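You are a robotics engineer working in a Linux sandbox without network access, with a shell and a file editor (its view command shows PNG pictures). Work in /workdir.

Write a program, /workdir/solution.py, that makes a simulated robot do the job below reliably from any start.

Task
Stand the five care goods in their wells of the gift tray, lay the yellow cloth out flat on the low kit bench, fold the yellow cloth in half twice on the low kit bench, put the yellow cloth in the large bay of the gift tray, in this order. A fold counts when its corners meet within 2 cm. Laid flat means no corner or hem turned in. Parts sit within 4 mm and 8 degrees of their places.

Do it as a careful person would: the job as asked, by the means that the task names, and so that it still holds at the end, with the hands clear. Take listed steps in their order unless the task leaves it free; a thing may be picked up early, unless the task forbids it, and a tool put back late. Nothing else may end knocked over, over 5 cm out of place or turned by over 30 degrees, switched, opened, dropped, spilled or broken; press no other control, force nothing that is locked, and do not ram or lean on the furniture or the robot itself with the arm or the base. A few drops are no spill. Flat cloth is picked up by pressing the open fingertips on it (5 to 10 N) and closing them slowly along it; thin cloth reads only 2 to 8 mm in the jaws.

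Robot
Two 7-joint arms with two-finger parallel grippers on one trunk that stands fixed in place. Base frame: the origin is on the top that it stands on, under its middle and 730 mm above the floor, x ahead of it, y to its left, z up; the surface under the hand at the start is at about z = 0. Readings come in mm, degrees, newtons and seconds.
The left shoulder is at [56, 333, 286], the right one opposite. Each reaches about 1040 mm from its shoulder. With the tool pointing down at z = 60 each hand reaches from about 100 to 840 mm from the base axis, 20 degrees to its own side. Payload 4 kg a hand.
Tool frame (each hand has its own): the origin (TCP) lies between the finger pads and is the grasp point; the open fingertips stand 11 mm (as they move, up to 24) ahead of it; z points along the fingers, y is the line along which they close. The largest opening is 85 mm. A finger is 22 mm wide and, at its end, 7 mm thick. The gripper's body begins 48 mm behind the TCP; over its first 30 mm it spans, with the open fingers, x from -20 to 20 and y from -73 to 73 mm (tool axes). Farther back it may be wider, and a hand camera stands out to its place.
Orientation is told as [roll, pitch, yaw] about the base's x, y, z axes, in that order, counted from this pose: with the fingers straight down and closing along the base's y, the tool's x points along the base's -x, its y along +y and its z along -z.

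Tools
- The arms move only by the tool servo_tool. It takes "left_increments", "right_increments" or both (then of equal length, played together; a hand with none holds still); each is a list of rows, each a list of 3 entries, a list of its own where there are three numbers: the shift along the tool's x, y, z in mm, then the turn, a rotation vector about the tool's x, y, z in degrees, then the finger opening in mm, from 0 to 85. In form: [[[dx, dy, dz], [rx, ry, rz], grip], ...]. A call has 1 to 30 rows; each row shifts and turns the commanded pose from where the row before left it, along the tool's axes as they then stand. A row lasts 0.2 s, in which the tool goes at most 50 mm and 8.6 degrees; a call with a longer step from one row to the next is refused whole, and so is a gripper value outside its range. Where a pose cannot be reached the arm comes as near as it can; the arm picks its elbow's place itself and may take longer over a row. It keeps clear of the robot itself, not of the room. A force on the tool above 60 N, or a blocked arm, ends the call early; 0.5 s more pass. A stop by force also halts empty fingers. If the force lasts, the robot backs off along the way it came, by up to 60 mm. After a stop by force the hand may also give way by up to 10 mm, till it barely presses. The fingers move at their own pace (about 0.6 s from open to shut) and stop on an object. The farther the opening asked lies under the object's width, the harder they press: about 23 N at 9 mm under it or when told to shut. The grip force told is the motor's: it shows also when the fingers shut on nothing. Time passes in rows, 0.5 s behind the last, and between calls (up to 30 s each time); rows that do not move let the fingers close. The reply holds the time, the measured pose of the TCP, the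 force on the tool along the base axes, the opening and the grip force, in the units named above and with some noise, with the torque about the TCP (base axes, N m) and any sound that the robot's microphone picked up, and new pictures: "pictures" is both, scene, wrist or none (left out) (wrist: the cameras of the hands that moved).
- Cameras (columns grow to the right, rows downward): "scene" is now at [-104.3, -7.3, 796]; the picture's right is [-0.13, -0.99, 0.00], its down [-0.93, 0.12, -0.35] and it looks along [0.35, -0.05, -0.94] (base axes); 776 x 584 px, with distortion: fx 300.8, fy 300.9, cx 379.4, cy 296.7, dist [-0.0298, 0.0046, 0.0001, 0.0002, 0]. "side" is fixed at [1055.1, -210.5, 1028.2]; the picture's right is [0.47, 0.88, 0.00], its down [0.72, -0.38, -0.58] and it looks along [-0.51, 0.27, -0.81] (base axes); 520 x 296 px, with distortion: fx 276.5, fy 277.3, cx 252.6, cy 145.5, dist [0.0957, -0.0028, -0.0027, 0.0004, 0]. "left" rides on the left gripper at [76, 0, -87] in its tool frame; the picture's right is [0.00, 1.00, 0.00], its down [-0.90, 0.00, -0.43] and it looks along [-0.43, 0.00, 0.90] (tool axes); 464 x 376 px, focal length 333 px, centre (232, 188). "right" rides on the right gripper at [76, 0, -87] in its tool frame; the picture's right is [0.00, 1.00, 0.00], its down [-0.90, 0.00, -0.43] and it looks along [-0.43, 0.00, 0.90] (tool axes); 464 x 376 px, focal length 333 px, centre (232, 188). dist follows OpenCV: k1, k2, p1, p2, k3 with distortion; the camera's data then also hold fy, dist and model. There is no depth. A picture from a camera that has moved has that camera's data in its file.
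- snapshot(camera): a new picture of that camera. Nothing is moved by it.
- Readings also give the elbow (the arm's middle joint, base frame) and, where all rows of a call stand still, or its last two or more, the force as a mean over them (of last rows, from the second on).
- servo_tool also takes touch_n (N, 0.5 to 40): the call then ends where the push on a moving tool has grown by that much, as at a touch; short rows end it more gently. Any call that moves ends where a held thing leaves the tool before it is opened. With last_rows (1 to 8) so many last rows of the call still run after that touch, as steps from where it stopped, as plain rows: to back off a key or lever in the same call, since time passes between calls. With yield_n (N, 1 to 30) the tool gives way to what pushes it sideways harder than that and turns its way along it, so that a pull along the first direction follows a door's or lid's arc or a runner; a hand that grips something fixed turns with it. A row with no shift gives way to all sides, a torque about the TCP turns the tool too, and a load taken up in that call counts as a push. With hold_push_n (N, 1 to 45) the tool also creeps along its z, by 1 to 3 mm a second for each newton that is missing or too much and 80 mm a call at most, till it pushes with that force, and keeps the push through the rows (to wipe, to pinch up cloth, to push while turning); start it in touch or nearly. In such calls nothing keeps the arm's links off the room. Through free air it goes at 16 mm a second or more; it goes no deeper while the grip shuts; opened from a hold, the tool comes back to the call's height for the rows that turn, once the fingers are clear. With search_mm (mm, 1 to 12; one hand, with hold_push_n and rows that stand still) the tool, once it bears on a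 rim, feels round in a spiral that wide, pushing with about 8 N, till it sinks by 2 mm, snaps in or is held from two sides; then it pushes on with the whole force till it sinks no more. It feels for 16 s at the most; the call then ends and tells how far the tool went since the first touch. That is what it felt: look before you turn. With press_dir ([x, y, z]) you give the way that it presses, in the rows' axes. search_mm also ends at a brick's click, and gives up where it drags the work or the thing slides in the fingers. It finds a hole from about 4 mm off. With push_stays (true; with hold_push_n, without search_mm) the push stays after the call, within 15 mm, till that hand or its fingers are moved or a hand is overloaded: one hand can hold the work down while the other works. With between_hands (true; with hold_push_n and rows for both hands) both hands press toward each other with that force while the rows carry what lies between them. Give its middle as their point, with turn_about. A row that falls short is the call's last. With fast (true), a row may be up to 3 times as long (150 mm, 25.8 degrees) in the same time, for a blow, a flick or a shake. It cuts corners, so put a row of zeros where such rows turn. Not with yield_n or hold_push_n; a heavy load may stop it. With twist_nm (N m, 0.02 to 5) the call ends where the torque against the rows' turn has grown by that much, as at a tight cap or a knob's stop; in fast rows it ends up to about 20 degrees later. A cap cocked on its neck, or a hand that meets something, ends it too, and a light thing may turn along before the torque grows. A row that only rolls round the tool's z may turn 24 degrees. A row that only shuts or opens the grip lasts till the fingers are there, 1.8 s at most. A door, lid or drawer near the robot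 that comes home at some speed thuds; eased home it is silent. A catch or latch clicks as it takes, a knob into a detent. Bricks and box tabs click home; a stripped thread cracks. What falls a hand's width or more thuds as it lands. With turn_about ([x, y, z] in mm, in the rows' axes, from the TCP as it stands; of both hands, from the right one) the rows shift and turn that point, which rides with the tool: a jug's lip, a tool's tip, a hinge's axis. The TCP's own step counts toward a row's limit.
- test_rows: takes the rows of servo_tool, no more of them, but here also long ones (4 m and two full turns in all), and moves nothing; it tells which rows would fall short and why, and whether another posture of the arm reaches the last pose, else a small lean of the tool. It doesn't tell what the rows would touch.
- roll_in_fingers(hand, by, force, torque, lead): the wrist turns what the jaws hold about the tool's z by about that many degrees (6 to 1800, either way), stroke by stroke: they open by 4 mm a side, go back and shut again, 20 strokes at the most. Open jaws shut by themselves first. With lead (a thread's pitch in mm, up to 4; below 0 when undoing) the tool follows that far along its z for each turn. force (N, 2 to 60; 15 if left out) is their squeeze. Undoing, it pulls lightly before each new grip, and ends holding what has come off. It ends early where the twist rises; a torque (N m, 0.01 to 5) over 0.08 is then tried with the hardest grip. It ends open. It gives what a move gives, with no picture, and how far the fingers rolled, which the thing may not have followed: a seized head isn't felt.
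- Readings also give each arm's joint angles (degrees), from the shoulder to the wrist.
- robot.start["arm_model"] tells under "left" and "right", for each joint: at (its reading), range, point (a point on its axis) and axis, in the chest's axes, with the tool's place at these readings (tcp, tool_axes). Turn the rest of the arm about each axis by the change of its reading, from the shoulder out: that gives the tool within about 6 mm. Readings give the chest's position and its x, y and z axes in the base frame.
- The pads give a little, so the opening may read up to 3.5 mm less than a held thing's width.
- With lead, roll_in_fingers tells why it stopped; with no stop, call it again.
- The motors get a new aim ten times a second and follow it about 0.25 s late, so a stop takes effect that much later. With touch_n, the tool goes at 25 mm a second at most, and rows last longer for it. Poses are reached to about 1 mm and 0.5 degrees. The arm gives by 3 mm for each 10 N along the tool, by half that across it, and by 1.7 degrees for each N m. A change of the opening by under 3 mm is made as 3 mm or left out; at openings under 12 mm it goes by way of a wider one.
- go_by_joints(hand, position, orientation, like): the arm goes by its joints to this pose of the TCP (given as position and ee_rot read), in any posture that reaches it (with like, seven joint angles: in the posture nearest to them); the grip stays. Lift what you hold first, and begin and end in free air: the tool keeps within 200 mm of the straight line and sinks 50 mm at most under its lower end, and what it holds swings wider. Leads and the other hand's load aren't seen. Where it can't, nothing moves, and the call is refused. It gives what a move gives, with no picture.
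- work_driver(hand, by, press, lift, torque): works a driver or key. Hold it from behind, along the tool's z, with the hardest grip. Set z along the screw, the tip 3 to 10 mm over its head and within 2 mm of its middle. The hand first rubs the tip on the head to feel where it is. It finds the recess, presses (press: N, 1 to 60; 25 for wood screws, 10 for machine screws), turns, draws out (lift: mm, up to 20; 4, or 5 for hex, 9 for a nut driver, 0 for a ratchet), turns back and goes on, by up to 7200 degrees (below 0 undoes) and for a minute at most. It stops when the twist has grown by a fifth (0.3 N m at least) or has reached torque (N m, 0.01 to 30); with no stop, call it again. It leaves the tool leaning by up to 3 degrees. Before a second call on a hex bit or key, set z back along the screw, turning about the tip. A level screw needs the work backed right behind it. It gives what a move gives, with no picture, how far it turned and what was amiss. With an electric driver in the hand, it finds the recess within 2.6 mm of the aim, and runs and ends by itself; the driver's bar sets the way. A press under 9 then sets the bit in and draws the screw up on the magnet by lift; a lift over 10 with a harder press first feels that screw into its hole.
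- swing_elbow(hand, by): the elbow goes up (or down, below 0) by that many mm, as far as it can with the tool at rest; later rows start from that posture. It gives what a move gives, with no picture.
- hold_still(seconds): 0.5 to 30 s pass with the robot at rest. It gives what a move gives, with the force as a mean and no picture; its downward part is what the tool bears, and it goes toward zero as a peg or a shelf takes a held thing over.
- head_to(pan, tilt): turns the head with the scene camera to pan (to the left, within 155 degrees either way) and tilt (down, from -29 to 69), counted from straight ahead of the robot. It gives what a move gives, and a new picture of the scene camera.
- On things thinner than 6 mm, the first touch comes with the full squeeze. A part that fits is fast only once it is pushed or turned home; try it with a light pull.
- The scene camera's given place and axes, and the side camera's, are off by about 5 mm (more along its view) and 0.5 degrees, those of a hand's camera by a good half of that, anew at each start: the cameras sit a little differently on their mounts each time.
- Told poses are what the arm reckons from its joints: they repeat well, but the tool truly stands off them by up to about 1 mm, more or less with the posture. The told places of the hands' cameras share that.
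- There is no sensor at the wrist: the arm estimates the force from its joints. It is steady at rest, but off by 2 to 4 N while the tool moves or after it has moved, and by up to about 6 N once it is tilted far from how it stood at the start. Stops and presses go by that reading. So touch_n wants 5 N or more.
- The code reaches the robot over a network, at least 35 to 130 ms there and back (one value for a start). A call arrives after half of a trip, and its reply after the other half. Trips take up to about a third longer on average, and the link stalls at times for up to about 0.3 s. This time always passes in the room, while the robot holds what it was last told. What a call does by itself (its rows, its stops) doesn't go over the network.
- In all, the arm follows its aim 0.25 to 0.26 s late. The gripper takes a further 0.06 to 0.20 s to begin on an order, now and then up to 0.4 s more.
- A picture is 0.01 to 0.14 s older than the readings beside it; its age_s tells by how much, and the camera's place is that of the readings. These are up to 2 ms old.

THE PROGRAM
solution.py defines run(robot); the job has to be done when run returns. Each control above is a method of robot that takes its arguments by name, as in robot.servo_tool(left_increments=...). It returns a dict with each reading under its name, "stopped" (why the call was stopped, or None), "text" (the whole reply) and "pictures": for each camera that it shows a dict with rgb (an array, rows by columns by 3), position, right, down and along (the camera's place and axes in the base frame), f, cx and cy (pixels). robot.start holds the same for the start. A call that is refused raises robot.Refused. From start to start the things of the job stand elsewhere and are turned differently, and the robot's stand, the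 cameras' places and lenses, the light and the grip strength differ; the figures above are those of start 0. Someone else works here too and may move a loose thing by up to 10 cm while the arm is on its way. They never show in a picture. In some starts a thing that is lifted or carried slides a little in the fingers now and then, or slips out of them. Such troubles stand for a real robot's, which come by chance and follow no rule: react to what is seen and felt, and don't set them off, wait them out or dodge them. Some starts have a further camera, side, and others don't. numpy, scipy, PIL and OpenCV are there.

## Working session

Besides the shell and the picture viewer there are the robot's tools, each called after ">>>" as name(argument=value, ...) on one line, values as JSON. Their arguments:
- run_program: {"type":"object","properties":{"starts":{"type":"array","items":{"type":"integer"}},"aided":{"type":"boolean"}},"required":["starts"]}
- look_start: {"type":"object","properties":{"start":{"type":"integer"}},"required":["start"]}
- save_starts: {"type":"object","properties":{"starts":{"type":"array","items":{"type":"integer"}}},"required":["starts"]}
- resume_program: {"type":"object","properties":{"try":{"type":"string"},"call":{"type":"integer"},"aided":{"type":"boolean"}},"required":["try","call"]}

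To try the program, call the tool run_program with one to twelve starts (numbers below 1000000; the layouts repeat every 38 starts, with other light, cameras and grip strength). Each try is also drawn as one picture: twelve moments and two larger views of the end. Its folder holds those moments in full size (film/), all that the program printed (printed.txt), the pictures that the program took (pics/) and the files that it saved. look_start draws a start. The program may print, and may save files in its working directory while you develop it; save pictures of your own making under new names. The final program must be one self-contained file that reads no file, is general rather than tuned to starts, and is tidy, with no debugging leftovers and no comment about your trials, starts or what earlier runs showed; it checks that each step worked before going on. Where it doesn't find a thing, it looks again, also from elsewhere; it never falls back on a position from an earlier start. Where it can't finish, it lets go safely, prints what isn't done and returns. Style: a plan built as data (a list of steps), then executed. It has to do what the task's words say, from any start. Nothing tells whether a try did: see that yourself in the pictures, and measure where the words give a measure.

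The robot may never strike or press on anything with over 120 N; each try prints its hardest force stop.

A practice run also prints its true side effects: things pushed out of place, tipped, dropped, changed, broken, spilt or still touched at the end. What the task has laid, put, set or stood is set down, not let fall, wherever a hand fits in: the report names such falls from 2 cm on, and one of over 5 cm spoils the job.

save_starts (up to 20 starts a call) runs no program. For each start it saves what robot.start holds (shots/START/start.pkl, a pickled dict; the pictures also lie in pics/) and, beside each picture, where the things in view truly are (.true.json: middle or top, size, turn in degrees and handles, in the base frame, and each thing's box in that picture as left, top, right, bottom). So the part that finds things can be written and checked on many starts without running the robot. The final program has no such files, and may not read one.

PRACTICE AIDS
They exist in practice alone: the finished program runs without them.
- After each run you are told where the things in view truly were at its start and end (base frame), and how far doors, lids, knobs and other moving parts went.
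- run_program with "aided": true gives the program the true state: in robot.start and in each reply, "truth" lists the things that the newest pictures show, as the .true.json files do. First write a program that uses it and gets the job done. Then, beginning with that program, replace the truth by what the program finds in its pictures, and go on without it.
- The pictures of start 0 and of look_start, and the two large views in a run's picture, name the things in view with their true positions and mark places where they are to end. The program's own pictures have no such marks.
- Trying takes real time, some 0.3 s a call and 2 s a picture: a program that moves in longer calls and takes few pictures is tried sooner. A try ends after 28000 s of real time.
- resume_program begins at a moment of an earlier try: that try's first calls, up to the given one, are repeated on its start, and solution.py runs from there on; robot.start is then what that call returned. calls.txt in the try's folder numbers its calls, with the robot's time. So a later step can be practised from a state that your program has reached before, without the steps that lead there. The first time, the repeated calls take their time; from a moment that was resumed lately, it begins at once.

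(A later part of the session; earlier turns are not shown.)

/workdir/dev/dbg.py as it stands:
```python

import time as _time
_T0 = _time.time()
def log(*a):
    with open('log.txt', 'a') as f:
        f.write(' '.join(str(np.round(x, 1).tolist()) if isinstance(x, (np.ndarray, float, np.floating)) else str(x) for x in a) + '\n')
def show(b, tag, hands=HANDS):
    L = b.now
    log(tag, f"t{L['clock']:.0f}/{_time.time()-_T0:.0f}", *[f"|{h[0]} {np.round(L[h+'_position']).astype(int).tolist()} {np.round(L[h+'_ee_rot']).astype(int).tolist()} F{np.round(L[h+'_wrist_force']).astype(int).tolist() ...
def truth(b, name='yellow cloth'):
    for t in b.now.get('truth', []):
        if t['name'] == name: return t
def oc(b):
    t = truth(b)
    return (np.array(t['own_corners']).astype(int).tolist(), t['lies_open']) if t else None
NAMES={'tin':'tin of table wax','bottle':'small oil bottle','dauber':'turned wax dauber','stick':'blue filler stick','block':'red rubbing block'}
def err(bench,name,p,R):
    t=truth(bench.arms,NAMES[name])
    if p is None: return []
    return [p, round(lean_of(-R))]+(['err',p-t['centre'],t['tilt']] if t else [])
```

View /workdir/dev/a.png

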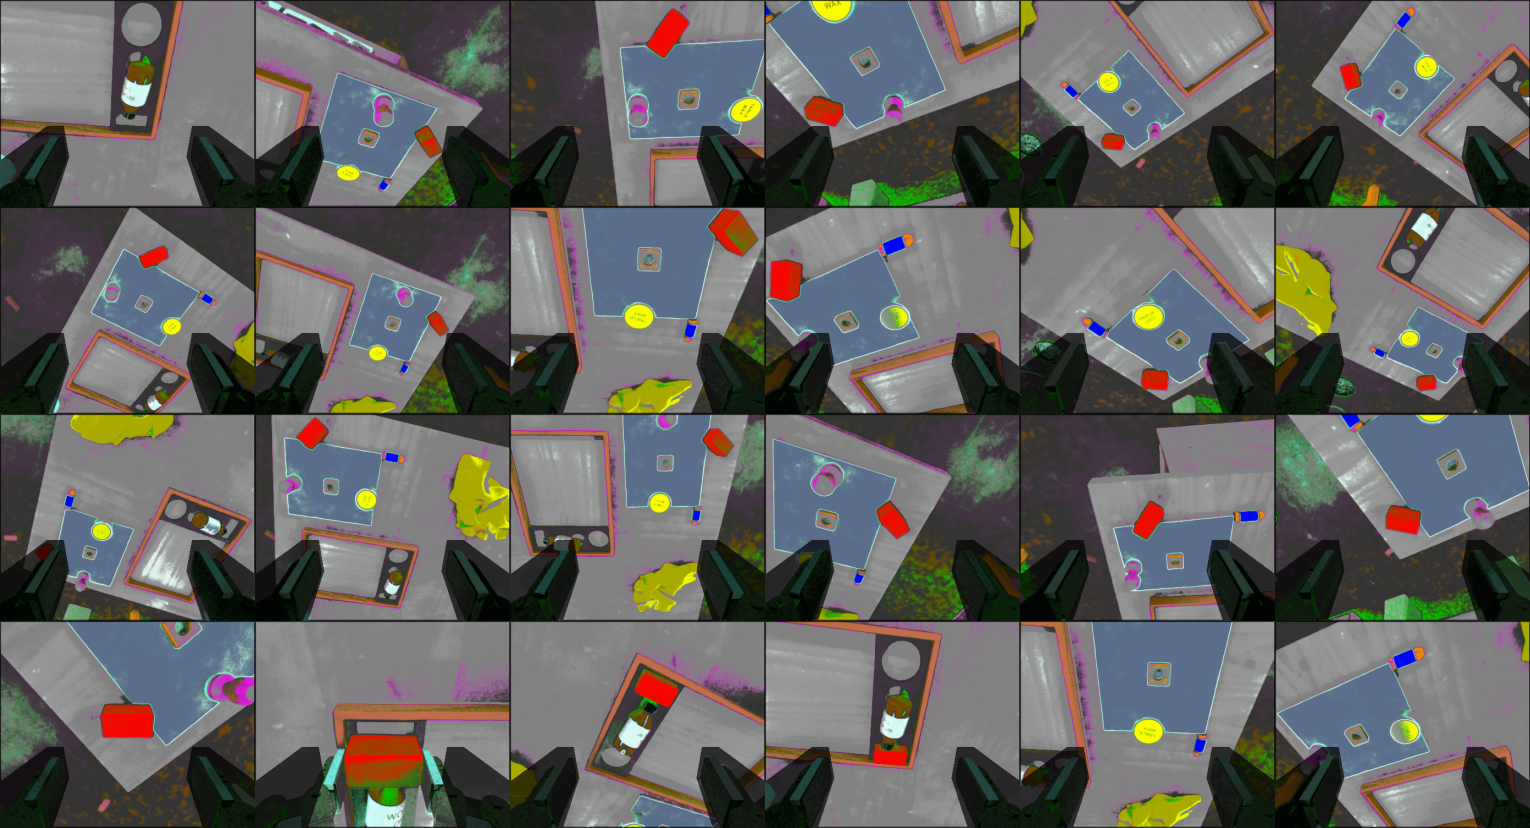

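```bash
cd /workdir; ls dev; wc -l dev/*.py; cat dev/mk.sh
```

```text
a.png
b.png
base.py
base0.py
data.py
dbg.py
find.py
goods.py
last.sh
mk.sh
mont.py
poses.pkl
rv.py
t1.py
t10.py
t2.py
t3.py
t4.py
t5.py
t6.py
t7.py
t8.py
t9.py
truth.py
vis.py
x1.py
x2.py
x3.py
x4.py
xlib.py
  138 dev/base.py
   72 dev/base0.py
   17 dev/data.py
   20 dev/dbg.py
  145 dev/find.py
  367 dev/goods.py
   15 dev/mont.py
   14 dev/rv.py
   31 dev/t1.py
   16 dev/t10.py
   12 dev/t2.py
   46 dev/t3.py
   11 dev/t4.py
    8 dev/t5.py
   13 dev/t6.py
   34 dev/t7.py
    9 dev/t8.py
   25 dev/t9.py
    7 dev/truth.py
  379 dev/vis.py
   33 dev/x1.py
   13 dev/x2.py
   22 dev/x3.py
    4 dev/x4.py
   66 dev/xlib.py
 1517 total
#!/bin/bash
cd /workdir/dev; cat base.py dbg.py vis.py find.py goods.py "$@" > ../solution.py; python3 -m py_compile ../solution.py
```

```bash
cd /workdir; cat dev/base.py dev/dbg.py
```

```text
import functools
import itertools
import math
from collections import namedtuple

import numpy as np
import cv2
from scipy.spatial.transform import Rotation

HANDS = ('left', 'right')
DOWN = np.diag([-1.0, 1.0, -1.0])
UP = np.array([0.0, 0.0, 1.0])


def unit(v):
    v = np.asarray(v, float)
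    return v / (np.linalg.norm(v) + 1e-12)


def rpy(roll, pitch, yaw):
    return Rotation.from_euler('xyz', [roll, pitch, yaw], degrees=True).as_matrix() @ DOWN


def turn(vector):
    return cv2.Rodrigues(np.radians(np.asarray(vector, float)))[0]


def turn_of(matrix):
    return Rotation.from_matrix(matrix).as_rotvec(degrees=True)


def heading(v):
    return math.degrees(math.atan2(v[1], v[0]))


def way(angle):
    return np.array([math.cos(math.radians(angle)), math.sin(math.radians(angle))])


def wrap(angle):
    return (angle + 180.0) % 360.0 - 180.0


def at(xy, z):
    return np.array([xy[0], xy[1], z], float)


class Arms:
    UPPER, FORE, HAND = 421.0, 314.5, 309.5

    def __init__(self, robot):
        self.robot = robot
        self.now = robot.start
        self.grip = {h: 85.0 for h in HANDS}
        chest = np.array(robot.start['chest position'], float)
        self.shoulder = {h: chest + robot.start['arm_model'][h]['point'][1] for h in HANDS}

    def pose(self, hand):
        return np.array(self.now[hand + '_position'], float), rpy(*self.now[hand + '_ee_rot'])

    def width(self, hand):
        return self.now[hand + '_gripper_width']

    def posture(self, hand, p, R):
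        """Reach to the wrist, wrist bend and wrist roll for a pose, with the elbow up."""
        wrist = p - self.HAND * R[:, 2]
        line = wrist - self.shoulder[hand]
        reach = np.linalg.norm(line)
        d = min(reach, self.UPPER + self.FORE - 1)
        a = (self.UPPER ** 2 - self.FORE ** 2 + d * d) / (2 * d)
        e = unit(line)
        elbow = a * e + math.sqrt(max(self.UPPER ** 2 - a * a, 0)) * unit(UP - e * e[2])
        fore = unit(d * e - elbow)
        hinge = unit(np.cross(fore, R[:, 2]))
        bend = math.degrees(math.acos(np.clip(fore @ R[:, 2], -1, 1)))
        roll = math.degrees(math.atan2(np.cross(hinge, -R[:, 1]) @ R[:, 2], -hinge @ R[:, 1]))
        return reach, bend, roll

    def ease(self, hand, p, R):
        """How far a pose lies inside what the arm can do; below 0 it is out of reach."""
        reach, bend, roll = self.posture(hand, p, R)
        return min((reach - 255) / 4, (722 - reach) / 4, bend - 12, 113 - bend, 168 - abs(roll))

    def legs(self, hand, stops):
        p, R = self.pose(hand)
        grip = self.grip[hand]
        roll = self.posture(hand, p, R)[2]
        told = self.now[hand + '_joint angles'][6] * (1 if hand == 'left' else -1)
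        roll = told + wrap(roll - told)
        legs = []
        for stop in stops:
            q, Q, g = (tuple(stop) + (None, None))[:3]
            q = p if q is None else np.asarray(q, float)
            Q = R if Q is None else Q
            grip = grip if g is None else g
            axis = np.cross(R[:, 2], Q[:, 2])
            swing = unit(axis) * math.degrees(math.atan2(np.linalg.norm(axis), R[:, 2] @ Q[:, 2]))
            twist = turn_of((turn(swing) @ R).T @ Q)[2]
            for t in np.linspace(0, 1, 13)[1:]:
                roll += wrap(self.posture(hand, p + t * (q - p), turn(t * swing) @ R @ turn([0, 0, t * twist]))[2] - roll)
            if abs(roll) > 190 and abs(twist) > 1:
                twist -= math.copysign(360, roll)
                roll -= math.copysign(360, roll)
            legs.append((p, R, q - p, swing, twist, grip))
            p, R = q, Q
        return legs

    def rows(self, paths, step, angle):
        legs = {h: self.legs(h, stops) for h, stops in paths.items()}
        counts = np.max([[max(1, math.ceil(np.linalg.norm(l[2]) / step),
                              math.ceil(math.hypot(np.linalg.norm(l[3]), l[4]) / angle)) for l in ls]
                         for ls in legs.values()], axis=0)
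        rows = {}
        for hand, ls in legs.items():
            rows[hand] = []
            for (p, R, shift, swing, twist, grip), n in zip(ls, counts):
                before = R
                for i in range(1, n + 1):
                    after = turn(swing * i / n) @ R @ turn([0, 0, twist * i / n])
                    rows[hand].append([(before.T @ shift / n).tolist(), turn_of(before.T @ after).tolist(), float(grip)])
                    before = after
        return rows

    def play(self, rows, pictures=None, **options):
        total = len(next(iter(rows.values())))
        for i in range(0, total, 30):
            part = {h + '_increments': r[i:i + 30] for h, r in rows.items()}
            if pictures and i + 30 >= total:
                part['pictures'] = pictures
            self.now = self.robot.servo_tool(**part, **options)
            for hand, r in rows.items():
                self.grip[hand] = r[min(i + 30, total) - 1][2]
            if self.now['stopped']:
                break
        return self.now['stopped']

    def go(self, paths, step=45.0, angle=8.3, **options):
        return self.play(self.rows(paths, step, angle), **options)

import time as _time
_T0 = _time.time()
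def log(*a):
    with open('log.txt', 'a') as f:
        f.write(' '.join(str(np.round(x, 1).tolist()) if isinstance(x, (np.ndarray, float, np.floating)) else str(x) for x in a) + '\n')
def show(b, tag, hands=HANDS):
    L = b.now
    log(tag, f"t{L['clock']:.0f}/{_time.time()-_T0:.0f}", *[f"|{h[0]} {np.round(L[h+'_position']).astype(int).tolist()} {np.round(L[h+'_ee_rot']).astype(int).tolist()} F{np.round(L[h+'_wrist_force']).astype(int).tolist()} w{L[h+'_gripper_width']} g{L[h+'_grip_force']:.0f}" for h in hands], (L['stopped'] or '')[:60])
def truth(b, name='yellow cloth'):
    for t in b.now.get('truth', []):
        if t['name'] == name: return t
def oc(b):
    t = truth(b)
    return (np.array(t['own_corners']).astype(int).tolist(), t['lies_open']) if t else None
NAMES={'tin':'tin of table wax','bottle':'small oil bottle','dauber':'turned wax dauber','stick':'blue filler stick','block':'red rubbing block'}
def err(bench,name,p,R):
    t=truth(bench.arms,NAMES[name])
    if p is None: return []
    return [p, round(lean_of(-R))]+(['err',p-t['centre'],t['tilt']] if t else [])
```

```bash
cd /workdir; cat dev/vis.py
```

```text
# ---------------------------------------------------------------- pictures

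# Colours against the bench's: log brightness, log red/green, log green/blue; their spreads; how common they are.
COLOURS = {
    'red': ((-0.75, 0.56, 0.03), (0.35, 0.12, 0.07), 1), 'blue': ((-0.75, -0.43, -0.48), (0.35, 0.11, 0.09), 1),
    'wax': ((-0.22, 0.15, 0.21), (0.22, 0.04, 0.055), 1), 'beech': ((0.0, 0.065, 0.03), (0.22, 0.03, 0.04), 1),
    'felt': ((-0.1, -0.075, -0.125), (0.3, 0.025, 0.03), 0.3), 'glass': ((-1.15, 0.37, 0.24), (0.25, 0.12, 0.13), 1),
    'paper': ((0.1, -0.085, -0.11), (0.22, 0.025, 0.03), 1), 'black': ((-1.15, -0.09, -0.17), (0.35, 0.04, 0.05), 1),
    'label': ((0.22, -0.015, 0.29), (0.15, 0.03, 0.055), 1), 'metal': ((-0.3, -0.11, -0.15), (0.45, 0.04, 0.05), 0.5),
    'cloth': ((-0.15, 0.06, 0.5), (0.3, 0.045, 0.1), 6), 'rim': ((-0.35, 0.26, 0.15), (0.25, 0.05, 0.055), 3),
    'bench': ((-0.05, 0.0, 0.0), (0.25, 0.022, 0.035), 25), 'bay': ((0.12, -0.04, -0.025), (0.2, 0.02, 0.03), 6),
    'board': ((-0.15, -0.185, -0.185), (0.25, 0.025, 0.03), 10), 'insert': ((-0.8, 0.12, -0.03), (0.25, 0.04, 0.05), 2),
    'floor': ((-1.0, 0.17, 0.08), (0.3, 0.06, 0.07), 10), 'other': ((-0.5, 0.05, 0.05), (0.8, 0.3, 0.3), 4)}


def sample(image, uv):
    flat = np.asarray(uv, np.float32).reshape(-1, 2)
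    count = len(flat)
    flat = np.concatenate([flat, np.zeros((-count % 1024 or 1024, 2), np.float32)]).reshape(-1, 1024, 2)
    values = cv2.remap(image, flat, None, cv2.INTER_LINEAR)
    return values.reshape((-1,) + image.shape[2:])[:count].reshape(np.shape(uv)[:-1] + image.shape[2:])


class View:
    """A picture with its camera. mount is the camera's shift and turn off its told place."""

    def __init__(self, picture, mount=None, tool=None):
        self.rgb = np.asarray(picture['rgb'], np.float32)
        self.focal = np.array([picture['f'], picture.get('fy', picture['f'])])
        self.centre = np.array([picture['cx'], picture['cy']])
        self.dist = picture.get('dist', [0, 0])
        self.told = (np.array(picture['position'], float),
                     Rotation.from_matrix([picture['right'], picture['down'], picture['along']]).as_matrix())
        self.remount(np.zeros(6) if mount is None else mount)
        self.clear = np.zeros(self.rgb.shape[:2], np.uint8)
        self.clear[2:-2, 2:-2] = 1
        self.fingers = self.finger_mask(*tool) if tool else 0 * self.clear
        self.clear[self.fingers > 0] = 0
        self.tone = np.sqrt(cv2.GaussianBlur(self.rgb, (0, 0), 0.7) / self.rgb.mean((0, 1)) + 0.05)

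    def remount(self, mount):
        eye, axes = self.told
        self.eye, self.axes = eye + mount[:3] @ axes, turn(mount[3:]).T @ axes

    def finger_mask(self, p, R, width):
        tip, mask = tip_length(width), 0 * self.clear
        for side in (1, -1):
            rings = ((tip + 1.5, 12.5, -1.5, 9), (tip - 38, 13, -1.5, 13), (tip - 62, 16, -4, 26))
            points = [[x * half, side * (width / 2 + y), z] for z, half, *ys in rings for y in ys for x in (1, -1)]
            uv = self.project(p + np.array(points) @ R.T)
            cv2.fillConvexPoly(mask, cv2.convexHull(uv.round().astype(np.int32)), 1)
        return mask

    def tint(self):
        """Brightness and two colour ratios of each pixel, against those of the bench."""
        c = np.log(cv2.GaussianBlur(self.rgb, (0, 0), 0.9) + 4)
        tint = np.dstack([c[..., 1], c[..., 0] - c[..., 1], c[..., 1] - c[..., 2]])
        seen, grey = tint[self.clear > 0], tint[cv2.erode(self.fingers, np.ones((17, 17))) > 0]
        bench = np.array([np.percentile(seen[:, 0], 75), 0.14, 0.22])
        if len(grey) > 500:
            bench[1:] = np.median(grey[grey[:, 0] <= np.median(grey[:, 0]), 1:], 0) + [0.04, 0.125]
        seen = seen[seen[:, 0] > np.percentile(seen[:, 0], 95) - 0.6]
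        ticks = np.linspace(-0.6, 0.6, 121)
        counts = np.histogram2d(*(seen[:, 1:] - bench[1:]).T, bins=121, range=[[-0.605, 0.605]] * 2)[0] / len(seen)
        grid = np.stack(np.meshgrid(ticks, ticks, indexing='ij'), -1)
        usual = sum(np.exp(-0.5 * (((grid - COLOURS[c][0][1:]) / COLOURS[c][1][1:]) ** 2).sum(-1)) * share
                    for c, share in (('bench', 1), ('bay', 0.3), ('board', 0.6), ('cloth', 0.15), ('rim', 0.1)))
        fit = cv2.filter2D(counts, -1, np.log(1 + 30 * usual), borderType=cv2.BORDER_CONSTANT) - (grid ** 2).sum(-1) / 0.2 ** 2
        bench[1:] += grid[np.unravel_index(fit.argmax(), fit.shape)]
        alike = seen[np.linalg.norm(seen[:, 1:] - bench[1:], axis=1) < 0.04]
        if len(alike) > 0.04 * self.clear.size:
            bench = np.median(alike, 0)
        return tint - bench.astype(np.float32)

    def colours(self):
        """The chance of each of the known colours at each pixel."""
        odds = [np.float32(share / np.prod(spread)) * (1 + (((self.tint - np.float32(mean)) / np.float32(spread)) ** 2).sum(-1) / 8) ** -5.5
                for mean, spread, share in COLOURS.values()]
        return np.array(odds) / sum(odds)

    def colour(self, name):
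        return self.colours[list(COLOURS).index(name)] * self.clear

    def project(self, points):
        q = (points - self.eye) @ self.axes.T
        xy = q[..., :2] / np.maximum(q[..., 2:], 1.0)
        if self.dist[0]:
            r2 = np.minimum((xy ** 2).sum(-1, keepdims=True), 4.0)
            xy = xy * (1 + self.dist[0] * r2 + self.dist[1] * r2 ** 2)
        return self.centre + self.focal * xy

    def shows(self, uv):
        return sample(self.clear, uv) > 0

    def ground(self, uv, z):
        """Where the rays through these pixels of a hand camera meet the height z."""
        rays = np.column_stack([(uv - self.centre) / self.focal, np.ones(len(uv))]) @ self.axes
        return (self.eye + rays * ((z - self.eye[2]) / rays[:, 2:]))[:, :2]

    def edges(self, uv, normal, reach):
        """How far along each normal the clearest edge lies, in pixels, and its strength.

        Over a long reach the whole outline is shifted as one."""
        steps = np.arange(-reach - 1, reach + 1.01, 0.5)
        line = uv[:, None] + steps[:, None] * normal[:, None]
        side = normal[:, None, ::-1] * [1, -1]
        tone = (sample(self.tone, line) + sample(self.tone, line + side) + sample(self.tone, line - side)) / 3
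        change = tone[:, 2:] - tone[:, :-2]
        grey = change.mean(-1)
        slope = np.sqrt(grey ** 2 + 6 * ((change - grey[..., None]) ** 2).sum(-1))
        n = np.arange(len(uv))
        if reach > 4:
            grid = np.mgrid[-reach:reach + 1, -reach:reach + 1].reshape(2, -1).T
            shifts = grid[np.linalg.norm(grid, axis=1) <= reach] @ normal.T
            under = slope[n, np.rint(2 * (shifts + reach) + 1).astype(int)]
            best = np.sqrt(under).sum(1).argmax()
            return shifts[best], under[best]
        peak = (slope[:, 1:-1] >= slope[:, :-2]) & (slope[:, 1:-1] >= slope[:, 2:])
        worth = peak * np.sqrt(slope[:, 1:-1]) * np.exp(-0.5 * (steps[2:-2] / reach) ** 2)
        best = worth.argmax(1) + 1
        a, b, c = slope[n, best - 1], slope[n, best], slope[n, best + 1]
        shift = steps[best + 1] + 0.25 * np.clip((a - c) / np.minimum(a - 2 * b + c, -1e-9), -1, 1)
        return shift, b * peak.any(1)


class Chart:
    """A square piece of a level plane as an array, indexed by x and y."""

    def __init__(self, middle, half, z, step):
        ticks = np.arange(-half, half + 0.1, step)
        self.step, self.origin = step, np.asarray(middle[:2], float) - half
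        self.points = np.stack(np.meshgrid(ticks + middle[0], ticks + middle[1], [z], indexing='ij'), -1)[:, :, 0]

    def paint(self, views, layer):
        """The mean over the views of layer(view), and how many of them show each point."""
        total, shown = 0, 0
        for view in views:
            uv = view.project(self.points)
            seen = view.shows(uv).astype(np.float32)
            total, shown = total + seen * sample(layer(view), uv), shown + seen
        return total / np.maximum(shown, 1), shown

    def place(self, contour):
        return self.origin + self.step * np.reshape(contour, (-1, 2))[:, ::-1]

    def pixel(self, xy):
        return ((np.asarray(xy)[..., :2] - self.origin) / self.step)[..., ::-1]


def largest_patch(mask):
    contours = cv2.findContours(mask.astype(np.uint8), cv2.RETR_EXTERNAL, cv2.CHAIN_APPROX_NONE)[0]
    return max(contours, key=cv2.contourArea) if contours else None


def tip_length(width):
    return float(np.interp(width, [0, 30, 45, 60, 85], [24, 23.5, 22, 19, 11]))


def fit_edges(shape, p, R, views, freedom, reaches, mount=None, above=-99):
    """Moves a shape's pose until its outline lies on the edges in the pictures.

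    freedom: expected error of the shift (base axes) and of the turn; with mount, the camera's too.
    Returns the pose and the share of the outline that has an edge on it."""
    p, moved, support = np.array(p, float), np.zeros(12), 0.0
    sigma = np.concatenate([freedom, [3, 3, 3, 0.4, 0.4, 0.4] if mount is not None else [1e-4] * 6])
    for reach in reaches:
        slopes, shifts, strengths = [], [], []
        for view in views:
            points, tangents = shape.outline((view.eye - p) @ R)
            points, tangents = points @ R.T, tangents @ R.T
            uv = view.project(p + points)
            along = view.project(p + points + 0.1 * tangents) - uv
            normal = along[:, ::-1] * [1, -1] / (np.linalg.norm(along, axis=1, keepdims=True) + 1e-9)
            seen = view.shows(uv + (reach + 1) * normal) & view.shows(uv - (reach + 1) * normal) & (p[2] + points[:, 2] > above)
            if not seen.any():
                continue
            points, uv, normal = points[seen], uv[seen], normal[seen]
            shift, strength = view.edges(uv, normal, reach)
            q = (p + points - view.eye) @ view.axes.T
            g = np.column_stack([normal, -(normal * q[:, :2]).sum(1) / q[:, 2]]) * view.focal[0] / q[:, 2:]
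            pull = g @ view.axes
            slopes.append(np.hstack([pull, np.radians(np.cross(points, pull)), -g, -np.radians(np.cross(q, g))]))
            shifts.append(shift)
            strengths.append(strength)
        if not slopes:
            break
        J, shift = np.vstack(slopes), np.concatenate(shifts)
        strength = np.clip(np.concatenate(strengths) / 0.04, 0, 1)
        step = np.zeros(12)
        for scale in (reach, reach / 2, reach / 4, reach / 4):
            weight = strength / (1 + ((shift - J @ step) / scale) ** 2) ** 2
            step = np.linalg.solve(J.T * weight @ J + np.diag(sigma ** -2.0), J.T @ (weight * shift) - moved / sigma ** 2)
        moved += step
        p, R = p + step[:3], turn(step[3:6]) @ R
        support = float(np.mean(strength * np.exp(-0.5 * ((shift - J @ step) / 0.8) ** 2)))
        if mount is not None:
            mount += step[6:]
            for view in views:
                view.remount(mount)
    return p, R, support


# ---------------------------------------------------------------- shapes

def circle(count):
    angles = np.linspace(0, 2 * math.pi, count, endpoint=False)
    return np.column_stack([np.cos(angles), np.sin(angles)])


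def frame(half_a, half_b, step):
    """Points round a rectangle, clear of its corners, and their outward normals."""
    points, normals = [], []
    for n in ([1, 0], [-1, 0], [0, 1], [0, -1]):
        length = (half_b if n[0] else half_a) - 3
        for t in np.linspace(-length, length, int(2 * length / step) + 2):
            points.append([n[0] * half_a + abs(n[1]) * t, n[1] * half_b + abs(n[0]) * t])
            normals.append(n)
    return np.array(points), np.array(normals, float)


class Solid:
    """A box or an upright cylinder in its own frame, to keep clear of."""

    def __init__(self, p, R, size, round=False):
        self.p, self.R, self.half, self.round = np.asarray(p, float), R, np.array(size) / 2, round

    def distance(self, points):
        q = np.abs((points - self.p) @ self.R)
        if self.round:
            q[..., 0], q[..., 1] = np.hypot(q[..., 0], q[..., 1]), 0
        q -= self.half
        return np.linalg.norm(np.maximum(q, 0), axis=-1) + np.minimum(q.max(-1), 0)

    def inset(self, points):
        """How far points lie inside a level box, seen from above."""
        return (self.half[:2] - np.abs((np.asarray(points)[..., :2] - self.p[:2]) @ self.R[:2, :2])).min(-1)


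class Heap:
    """The crumpled cloth, to keep clear of."""

    def __init__(self, chart, mask):
        mask = mask.astype(np.uint8)
        self.chart = chart
        self.outside = chart.step * (cv2.distanceTransform(1 - mask, cv2.DIST_L2, 3) - cv2.distanceTransform(mask, cv2.DIST_L2, 3))
        self.p = chart.points[mask > 0].mean(0)
        self.half = np.ptp(chart.points[mask > 0], axis=0) / 2 + 30

    def distance(self, points):
        outside = sample(self.outside, self.chart.pixel(points).clip(0, len(self.outside) - 1))
        return 4 + np.maximum(outside, 0.7 * (points[..., 2] - np.clip(14 - outside, 14, 60)))


class Tray:
    """x runs along the row of wells toward the tin's, y from the wells toward the large bay."""
    HALF, WALL, RIM, FLOOR, INSERT, ROW, SPLIT = (105, 143), 7, 26, 8, 18, -101, -66
    WELLS = {'block': (-78, 14, 26), 'stick': (-50, 9), 'dauber': (-21, 16), 'bottle': (18, 18), 'tin': (66.8, 26)}

    def __init__(self):
        walls = [frame(*self.HALF, 6) + (0, self.RIM)]
        points, normals = frame(self.HALF[0] - self.WALL, self.HALF[1] - self.WALL, 6)
        walls.append((points, -normals, np.where(points[:, 1] < self.SPLIT, self.INSERT, self.FLOOR), self.RIM))
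        split = np.column_stack([np.linspace(-85, 85, 30), np.full(30, self.SPLIT)])
        walls.append((split, np.tile([0.0, 1.0], (30, 1)), self.FLOOR, self.INSERT))
        for x, *size in self.WELLS.values():
            points, normals = frame(*size, 3) if len(size) == 2 else (size[0] * circle(2 * int(size[0])), circle(2 * int(size[0])))
            walls.append((points + [x, self.ROW], -normals, self.FLOOR, self.INSERT))
        self.walls = np.vstack([np.column_stack([p, n, foot + 0 * p[:, 0], top + 0 * p[:, 0]]) for p, n, foot, top in walls])

    def solids(self, p, R):
        (a, b), wall = self.HALF, self.WALL
        boxes = [((s * (a - wall / 2), 0), (wall, 2 * b, self.RIM)) for s in (1, -1)]
        boxes += [((0, s * (b - wall / 2)), (2 * a, wall, self.RIM)) for s in (1, -1)]
        boxes += [((0, 0), (2 * a, 2 * b, self.FLOOR)), ((0, (self.SPLIT - b) / 2), (2 * a, b + self.SPLIT, self.INSERT))]
        return [Solid(p + R @ at(xy, size[2] / 2), R, size) for xy, size in boxes]

    def outline(self, eye):
        xy, normal, foot, top = self.walls[:, :2], self.walls[:, 2:4], self.walls[:, 4], self.walls[:, 5]
        faces_eye = ((eye[:2] - xy) * normal).sum(1) > 0
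        return np.column_stack([xy, np.where(faces_eye, foot, top)]), np.column_stack([-normal[:, 1], normal[:, 0], 0 * top])


class Turned:
    """A round thing; its profile is a list of (height, radius, colour of the stretch up to there)."""
    round = True

    def __init__(self, profile):
        heights, self.radii = np.array([row[:2] for row in profile], float).T
        self.height, self.radius = heights.max(), self.radii.max()
        self.size = np.array([2 * self.radius, 2 * self.radius, self.height])
        self.heights = heights - self.height / 2
        self.colours = [row[2] for row in profile[1:]]
        steps = np.column_stack([np.diff(self.heights), -np.diff(self.radii)])
        self.lengths = np.linalg.norm(steps, axis=1)
        self.normals = steps / self.lengths[:, None]
        self.hull = np.vstack([np.column_stack([r * circle(16), np.full(16, z)]) for z, r in zip(self.heights, self.radii) if r])
        points, normals, colours = [], [], []
        spacing = math.sqrt(self.radius * (self.radius + self.height)) / 5
        for i, colour in enumerate(self.colours):
            count = max(1, round(self.lengths[i] / spacing))
            for t in (np.arange(count) + 0.5) / count:
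                z, r = (np.interp(i + t, np.arange(len(profile)), v) for v in (self.heights, self.radii))
                ring = circle(max(1, round(2 * math.pi * r * self.lengths[i] / count / spacing ** 2))) @ turn([0, 0, 137 * len(points)])[:2, :2]
                points += [[r * x, r * y, z] for x, y in ring]
                normals += [[self.normals[i, 0] * x, self.normals[i, 0] * y, self.normals[i, 1]] for x, y in ring]
                colours += [colour] * len(ring)
        self.skin = np.array(points), np.array(normals), np.array([list(COLOURS).index(c) for c in colours])

    def outline(self, eye):
        points, tangents = [], []
        for i, (out, up) in enumerate(self.normals):
            z, r = self.heights[i], self.radii[i]
            if i:
                ring = circle(int(2.2 * r) + 8)
                ahead = np.column_stack([ring @ eye[:2] - r, np.full(len(ring), eye[2] - z)])
                below, above = ahead @ self.normals[i - 1] > 0, ahead @ self.normals[i] > 0
                ring = ring[(below | above) if self.colours[i - 1] != self.colours[i] else (below != above)]
                points += [[r * x, r * y, z] for x, y in ring]
                tangents += [[-y, x, 0] for x, y in ring]
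            cosine = (r * out - (eye[2] - z) * up) / (out * np.linalg.norm(eye[:2]) + 1e-9)
            if abs(cosine) < 1:
                count = int(self.lengths[i] / 3)
                for side in (1, -1):
                    x, y = way(heading(eye) + side * math.degrees(math.acos(cosine)))
                    tangent = np.array([-up * x, -up * y, out])
                    points += [[r * x, r * y, z] + tangent * self.lengths[i] * (k + 0.5) / count for k in range(count)]
                    tangents += [tangent] * count
        points, tangents = np.array(points), np.array(tangents)
        rays = points[:, None] + np.arange(3, self.height, 3)[:, None] * unit(eye)
        walls = np.interp(rays[..., 2], self.heights + 1e-6 * np.arange(len(self.heights)), self.radii)
        free = (np.linalg.norm(rays[..., :2], axis=-1) > walls - 0.7).all(1)
        return points[free], tangents[free]


class Box:
    """A block, longest along its y, with its edges eased by a millimetre."""
    round = False

    def __init__(self, size, colour):
        self.size = np.array(size, float)
        self.height, self.radius = size[2], math.hypot(size[0], size[1]) / 2
        signs = np.array([[x, y, z] for x in (1, -1) for y in (1, -1) for z in (1, -1)])
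        self.hull = np.vstack([signs * (self.size / 2 - 1 + np.eye(3)[k]) for k in range(3)])
        points, normals = [], []
        for n in np.vstack([np.eye(3), -np.eye(3)]):
            ticks = [[half * n[k]] if n[k] else np.linspace(3 - half, half - 3, int(half / 4) + 1) for k, half in enumerate(self.size / 2)]
            face = np.stack(np.meshgrid(*ticks), -1).reshape(-1, 3)
            points += list(face)
            normals += [n] * len(face)
        self.skin = np.array(points), np.array(normals), np.full(len(points), list(COLOURS).index(colour))

    def outline(self, eye):
        axes = np.linalg.svd(eye[None])[2]
        q = (self.hull - eye) @ axes.T
        corners = self.hull[cv2.convexHull((1000 * q[:, 1:] / q[:, :1]).astype(np.float32), returnPoints=False)[:, 0]]
        points, tangents = [], []
        for a, b in zip(corners, np.roll(corners, 1, 0)):
            count = int(np.linalg.norm(b - a) / 2.5)
            points += [a + (b - a) * (k + 1) / (count + 1) for k in range(count)]
            tangents += [unit(b - a)] * count
        return np.array(points), np.array(tangents)


TRAY = Tray()
GOODS = {
    'tin': Turned([(0, 0, None), (0, 24.3, 'metal'), (18, 24.3, 'metal'), (18.5, 25, 'metal'), (24, 25, 'metal'),
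                   (26, 23.2, 'metal'), (26, 22, 'metal'), (26, 0, 'label')]),
    'bottle': Turned([(0, 0, None), (0, 14.5, 'glass'), (2, 16.8, 'glass'), (14, 17, 'glass'), (50, 17, 'paper'),
                      (55, 16.7, 'glass'), (67, 8, 'glass'), (69, 8, 'black'), (69, 10, 'black'), (82.6, 10, 'black'),
                      (82.6, 0, 'black')]),
    'dauber': Turned([(0, 0, None), (0, 14.7, 'felt'), (7, 15, 'felt'), (14, 15, 'beech'), (21, 8, 'beech'), (29, 8, 'beech'),
                      (37, 13, 'beech'), (47, 13, 'beech'), (53, 7, 'beech'), (53, 0, 'beech')]),
    'stick': Turned([(0, 0, None), (0, 7.3, 'wax'), (1, 8, 'wax'), (6.3, 8, 'wax'), (33.6, 8.1, 'blue'), (38.7, 8, 'wax'),
                     (47, 4, 'wax'), (47, 0, 'wax')]),
    'block': Box((26, 50, 30), 'red')}
```

```bash
cd /workdir; cat dev/find.py
```

```text
# ---------------------------------------------------------------- finding the goods

MARK = {'tin': 'label', 'bottle': 'glass', 'dauber': 'beech', 'stick': 'blue', 'block': 'red'}


def colour_match(shape, p, R, views):
    """For many poses at once: the share of the visible skin that shows the colour it should."""
    points, normals, colours = shape.skin
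    doubtful = np.where(colours == list(COLOURS).index('metal'), 0.1, 1.0).astype(np.float32)
    spots = (p[:, None] + points @ R.transpose(0, 2, 1)).astype(np.float32)
    total, shown = np.zeros(len(p)), np.zeros(len(p))
    for view in views:
        rows, columns = view.clear.shape
        uv = np.rint(view.project(spots)).astype(int)
        u, v = uv[..., 0].clip(0, columns - 1), uv[..., 1].clip(0, rows - 1)
        toward = np.einsum('nji,nj->ni', R, view.eye - p)
        facing = np.maximum(toward @ normals.T / np.linalg.norm(toward, axis=1, keepdims=True), 0) * doubtful
        facing /= facing.sum(1, keepdims=True)
        total += (facing * view.clear[v, u] * view.colours[colours, v, u]).sum(1)
        shown += (facing * view.clear[v, u]).sum(1)
    return total / (shown + 0.15 * len(views))


def likely_places(name, views, middle, radius, count):
    """Places on the bench round middle where the pictures agree on the thing's colours."""
    ticks = np.arange(-radius, radius + 1, 5.0)
    grid = np.stack(np.meshgrid(ticks + middle[0], ticks + middle[1], np.arange(10, GOODS[name].height + 20, 12), indexing='ij'), -1)
    total, shown = 0, 0
    for view in views:
        uv = view.project(grid)
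        blur = 0.35 * GOODS[name].radius * view.focal[0] / np.linalg.norm(view.eye - at(middle, 20))
        mark = cv2.GaussianBlur(view.colour(MARK[name]), (0, 0), blur)
        total = total + view.shows(uv) * np.sqrt(sample(mark, uv))
        shown = shown + view.shows(uv)
    heat, places = (total / (shown + 0.3 * len(views))).max(-1), []
    while len(places) < count and heat.max() > 0.08:
        places.append(grid[np.unravel_index(heat.argmax(), heat.shape)][0, :2])
        heat[np.linalg.norm(grid[:, :, 0, :2] - places[-1], axis=-1) < 25 + GOODS[name].height / 4] = 0
    return places


def search_pose(shape, place, views):
    """The best poses by colour near a place: one each for standing, leaning and lying."""
    rng, count = np.random.default_rng(0), 500
    found = []
    for low, high in ((0, 12), (12, 65), (85, 95)):
        pose = np.column_stack([rng.normal(place, 0.18 * shape.height, (count, 2)), rng.choice([0.0, 0, 9, 9, 18], count),
                                rng.uniform(low, high, count), rng.uniform(0, 360, (count, 2))])
        for spread in (1, 0.6, 0.35, 0.2, 0):
            pose[:, 2], pose[:, 3] = pose[:, 2].clip(0, 45), pose[:, 3].clip(low - 1, high)
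            if not shape.round and high > 20:
                pose[:, 5] = 90 * np.rint(pose[:, 5] / 90)
            R = Rotation.from_euler('ZYZ', pose[:, [4, 3, 5]], degrees=True).as_matrix()
            p = np.column_stack([pose[:, :2], pose[:, 2] - (R[:, 2] @ shape.hull.T).min(1)])
            order = np.argsort(-colour_match(shape, p, R, views))
            pose = np.repeat(pose[order[:15]], 10, 0)
            pose[np.arange(150) % 10 > 0] += spread * rng.normal(0, [4, 4, 4, 8, 15, 15], (135, 6))
        found.append((p[order[0]], R[order[0]]))
    return found


def refine(shape, p, R, views, freedom=(4, 4, 4, 10, 10, 10), reaches=(4, 3, 2, 1.5), above=-99):
    """Fits a pose to the edges. Returns how good it is (0 to 1), and the pose."""
    p, R, support = fit_edges(shape, p, R, views, freedom, reaches, above=above)
    sunk = max(0.0, -(p[2] + (shape.hull @ R[2]).min()) - 2)
    return support * math.sqrt(colour_match(shape, p[None], R[None], views)[0]) / (1 + sunk / 10), p, R


def settle_upright(shape, fit, views):
    """A thing that hardly leans stands quite upright."""
    quality, p, R = fit
    if R[2, 2] < math.cos(math.radians(7.5)):
        return fit
    return refine(shape, p, turn([0, 0, heading(R[:, 0])]), views, (2, 2, 2, 0.01, 0.01, 5), (2, 1.5))


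def settle_block(best, views):
    """Tells the block's sides from its top by their width, and its foot by the pale felt."""
    shape, (_, p, R) = GOODS['block'], best
    quality, p, R = max(best, refine(shape, p, R @ turn([0, 90, 0]), views), key=lambda fit: fit[0])
    ring, normals = frame(12.5, 24.5, 4)
    redness = []
    for end in (-1, 1):
        points, values = p + np.column_stack([ring, np.full(len(ring), 13.0 * end)]) @ R.T, []
        for view in views:
            uv = view.project(points)
            seen = view.shows(uv) & (normals @ (unit(view.eye - p) @ R)[:2] > 0.5)
            values += list(sample(view.tint, uv[seen]) @ [0.3, 1, 1])
        redness.append(np.mean(values) if len(values) > 5 else np.nan)
    upside_down = R[2, 2] < 0 if abs(R[2, 2]) > 0.6 else redness[1] < redness[0]
    return quality, p, R @ turn([0, 180, 0]) if upside_down else R


def locate(name, views, middle, radius):
    """The best fit of one of the goods within radius of middle, as (quality, place, orientation)."""
    shape = GOODS[name]
    guesses = [pose for place in likely_places(name, views, middle, radius, 4) for pose in search_pose(shape, place, views)]
    if not guesses:
        return 0.0, None, None
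    match = colour_match(shape, *map(np.array, zip(*guesses)), views)
    fits = [refine(shape, p, R, views) for (p, R), m in zip(guesses, match) if m >= 0.5 * match.max()]
    best = max(fits, key=lambda fit: fit[0])
    best = refine(shape, *best[1:], views)
    return settle_upright(shape, best if shape.round else settle_block(best, views), views)


def find_tray(views, bench, middle, half, step):
    """The tray's rough pose, from the pattern of its red rim and dark insert, as (likeness, place, orientation)."""
    chart = Chart(middle, half + 200, 22, step)
    image, shown = chart.paint(views, lambda v: np.clip(v.tint[..., 1] - 0.25 * v.tint[..., 0], -0.05, 0.3))
    image = np.where((shown > 0) & (bench.inset(chart.points) > 20), image, 0.02).astype(np.float32)
    grid, margin = Chart((0, 0), 200, 0, step).points[..., :2], int(200 / step)
    best = (-1,)
    for yaw in range(0, 360, 3):
        x, y = np.abs(grid @ way(yaw)), grid @ way(yaw + 90)
        out = np.maximum(x - Tray.HALF[0], np.abs(y) - Tray.HALF[1])
        pattern = np.maximum(np.exp(-((out + 4) / 6) ** 2), 0.7 * (out < 0) * (y < Tray.SPLIT))
        pattern = (out < 16) * (pattern - pattern[out < 16].mean())
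        match = cv2.matchTemplate(image, (pattern / np.abs(pattern).sum()).astype(np.float32), cv2.TM_CCORR)
        if match.max() > best[0]:
            i, j = np.unravel_index(match.argmax(), match.shape)
            best = match.max(), at(chart.points[i + margin, j + margin], 0), turn([0, 0, yaw])
    return best


def find_board(views, middle, half, step):
    """The board as a solid, or None."""
    chart = Chart(middle, half, 9, step)
    mask = chart.paint(views, lambda v: v.colour('board'))[0] > 0.35
    patch = largest_patch(cv2.morphologyEx(mask.astype(np.uint8), cv2.MORPH_OPEN, np.ones((3, 3))))
    if patch is None or cv2.contourArea(patch) * step ** 2 < 5000:
        return None
    centre, size, yaw = cv2.minAreaRect(chart.place(patch).astype(np.float32))
    return Solid(at(centre, 4.5), turn([0, 0, yaw]), (size[0] + step, size[1] + step, 9))


def find_bench(scene):
    """The bench that the robot stands on, as a solid."""
    chart = Chart((250, 0), 900, 0, 6)
    mask = chart.paint([scene], lambda v: sum(v.colour(c) for c in ('bench', 'bay')) * (v.tint[..., 0] > -0.4))[0] > 0.5
    patch = largest_patch(cv2.morphologyEx(mask.astype(np.uint8), cv2.MORPH_OPEN, np.ones((5, 5))))
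    centre, size, yaw = cv2.minAreaRect(chart.place(patch).astype(np.float32))
    return Solid(at(centre, -400), turn([0, 0, yaw]), (*size, 800))
```

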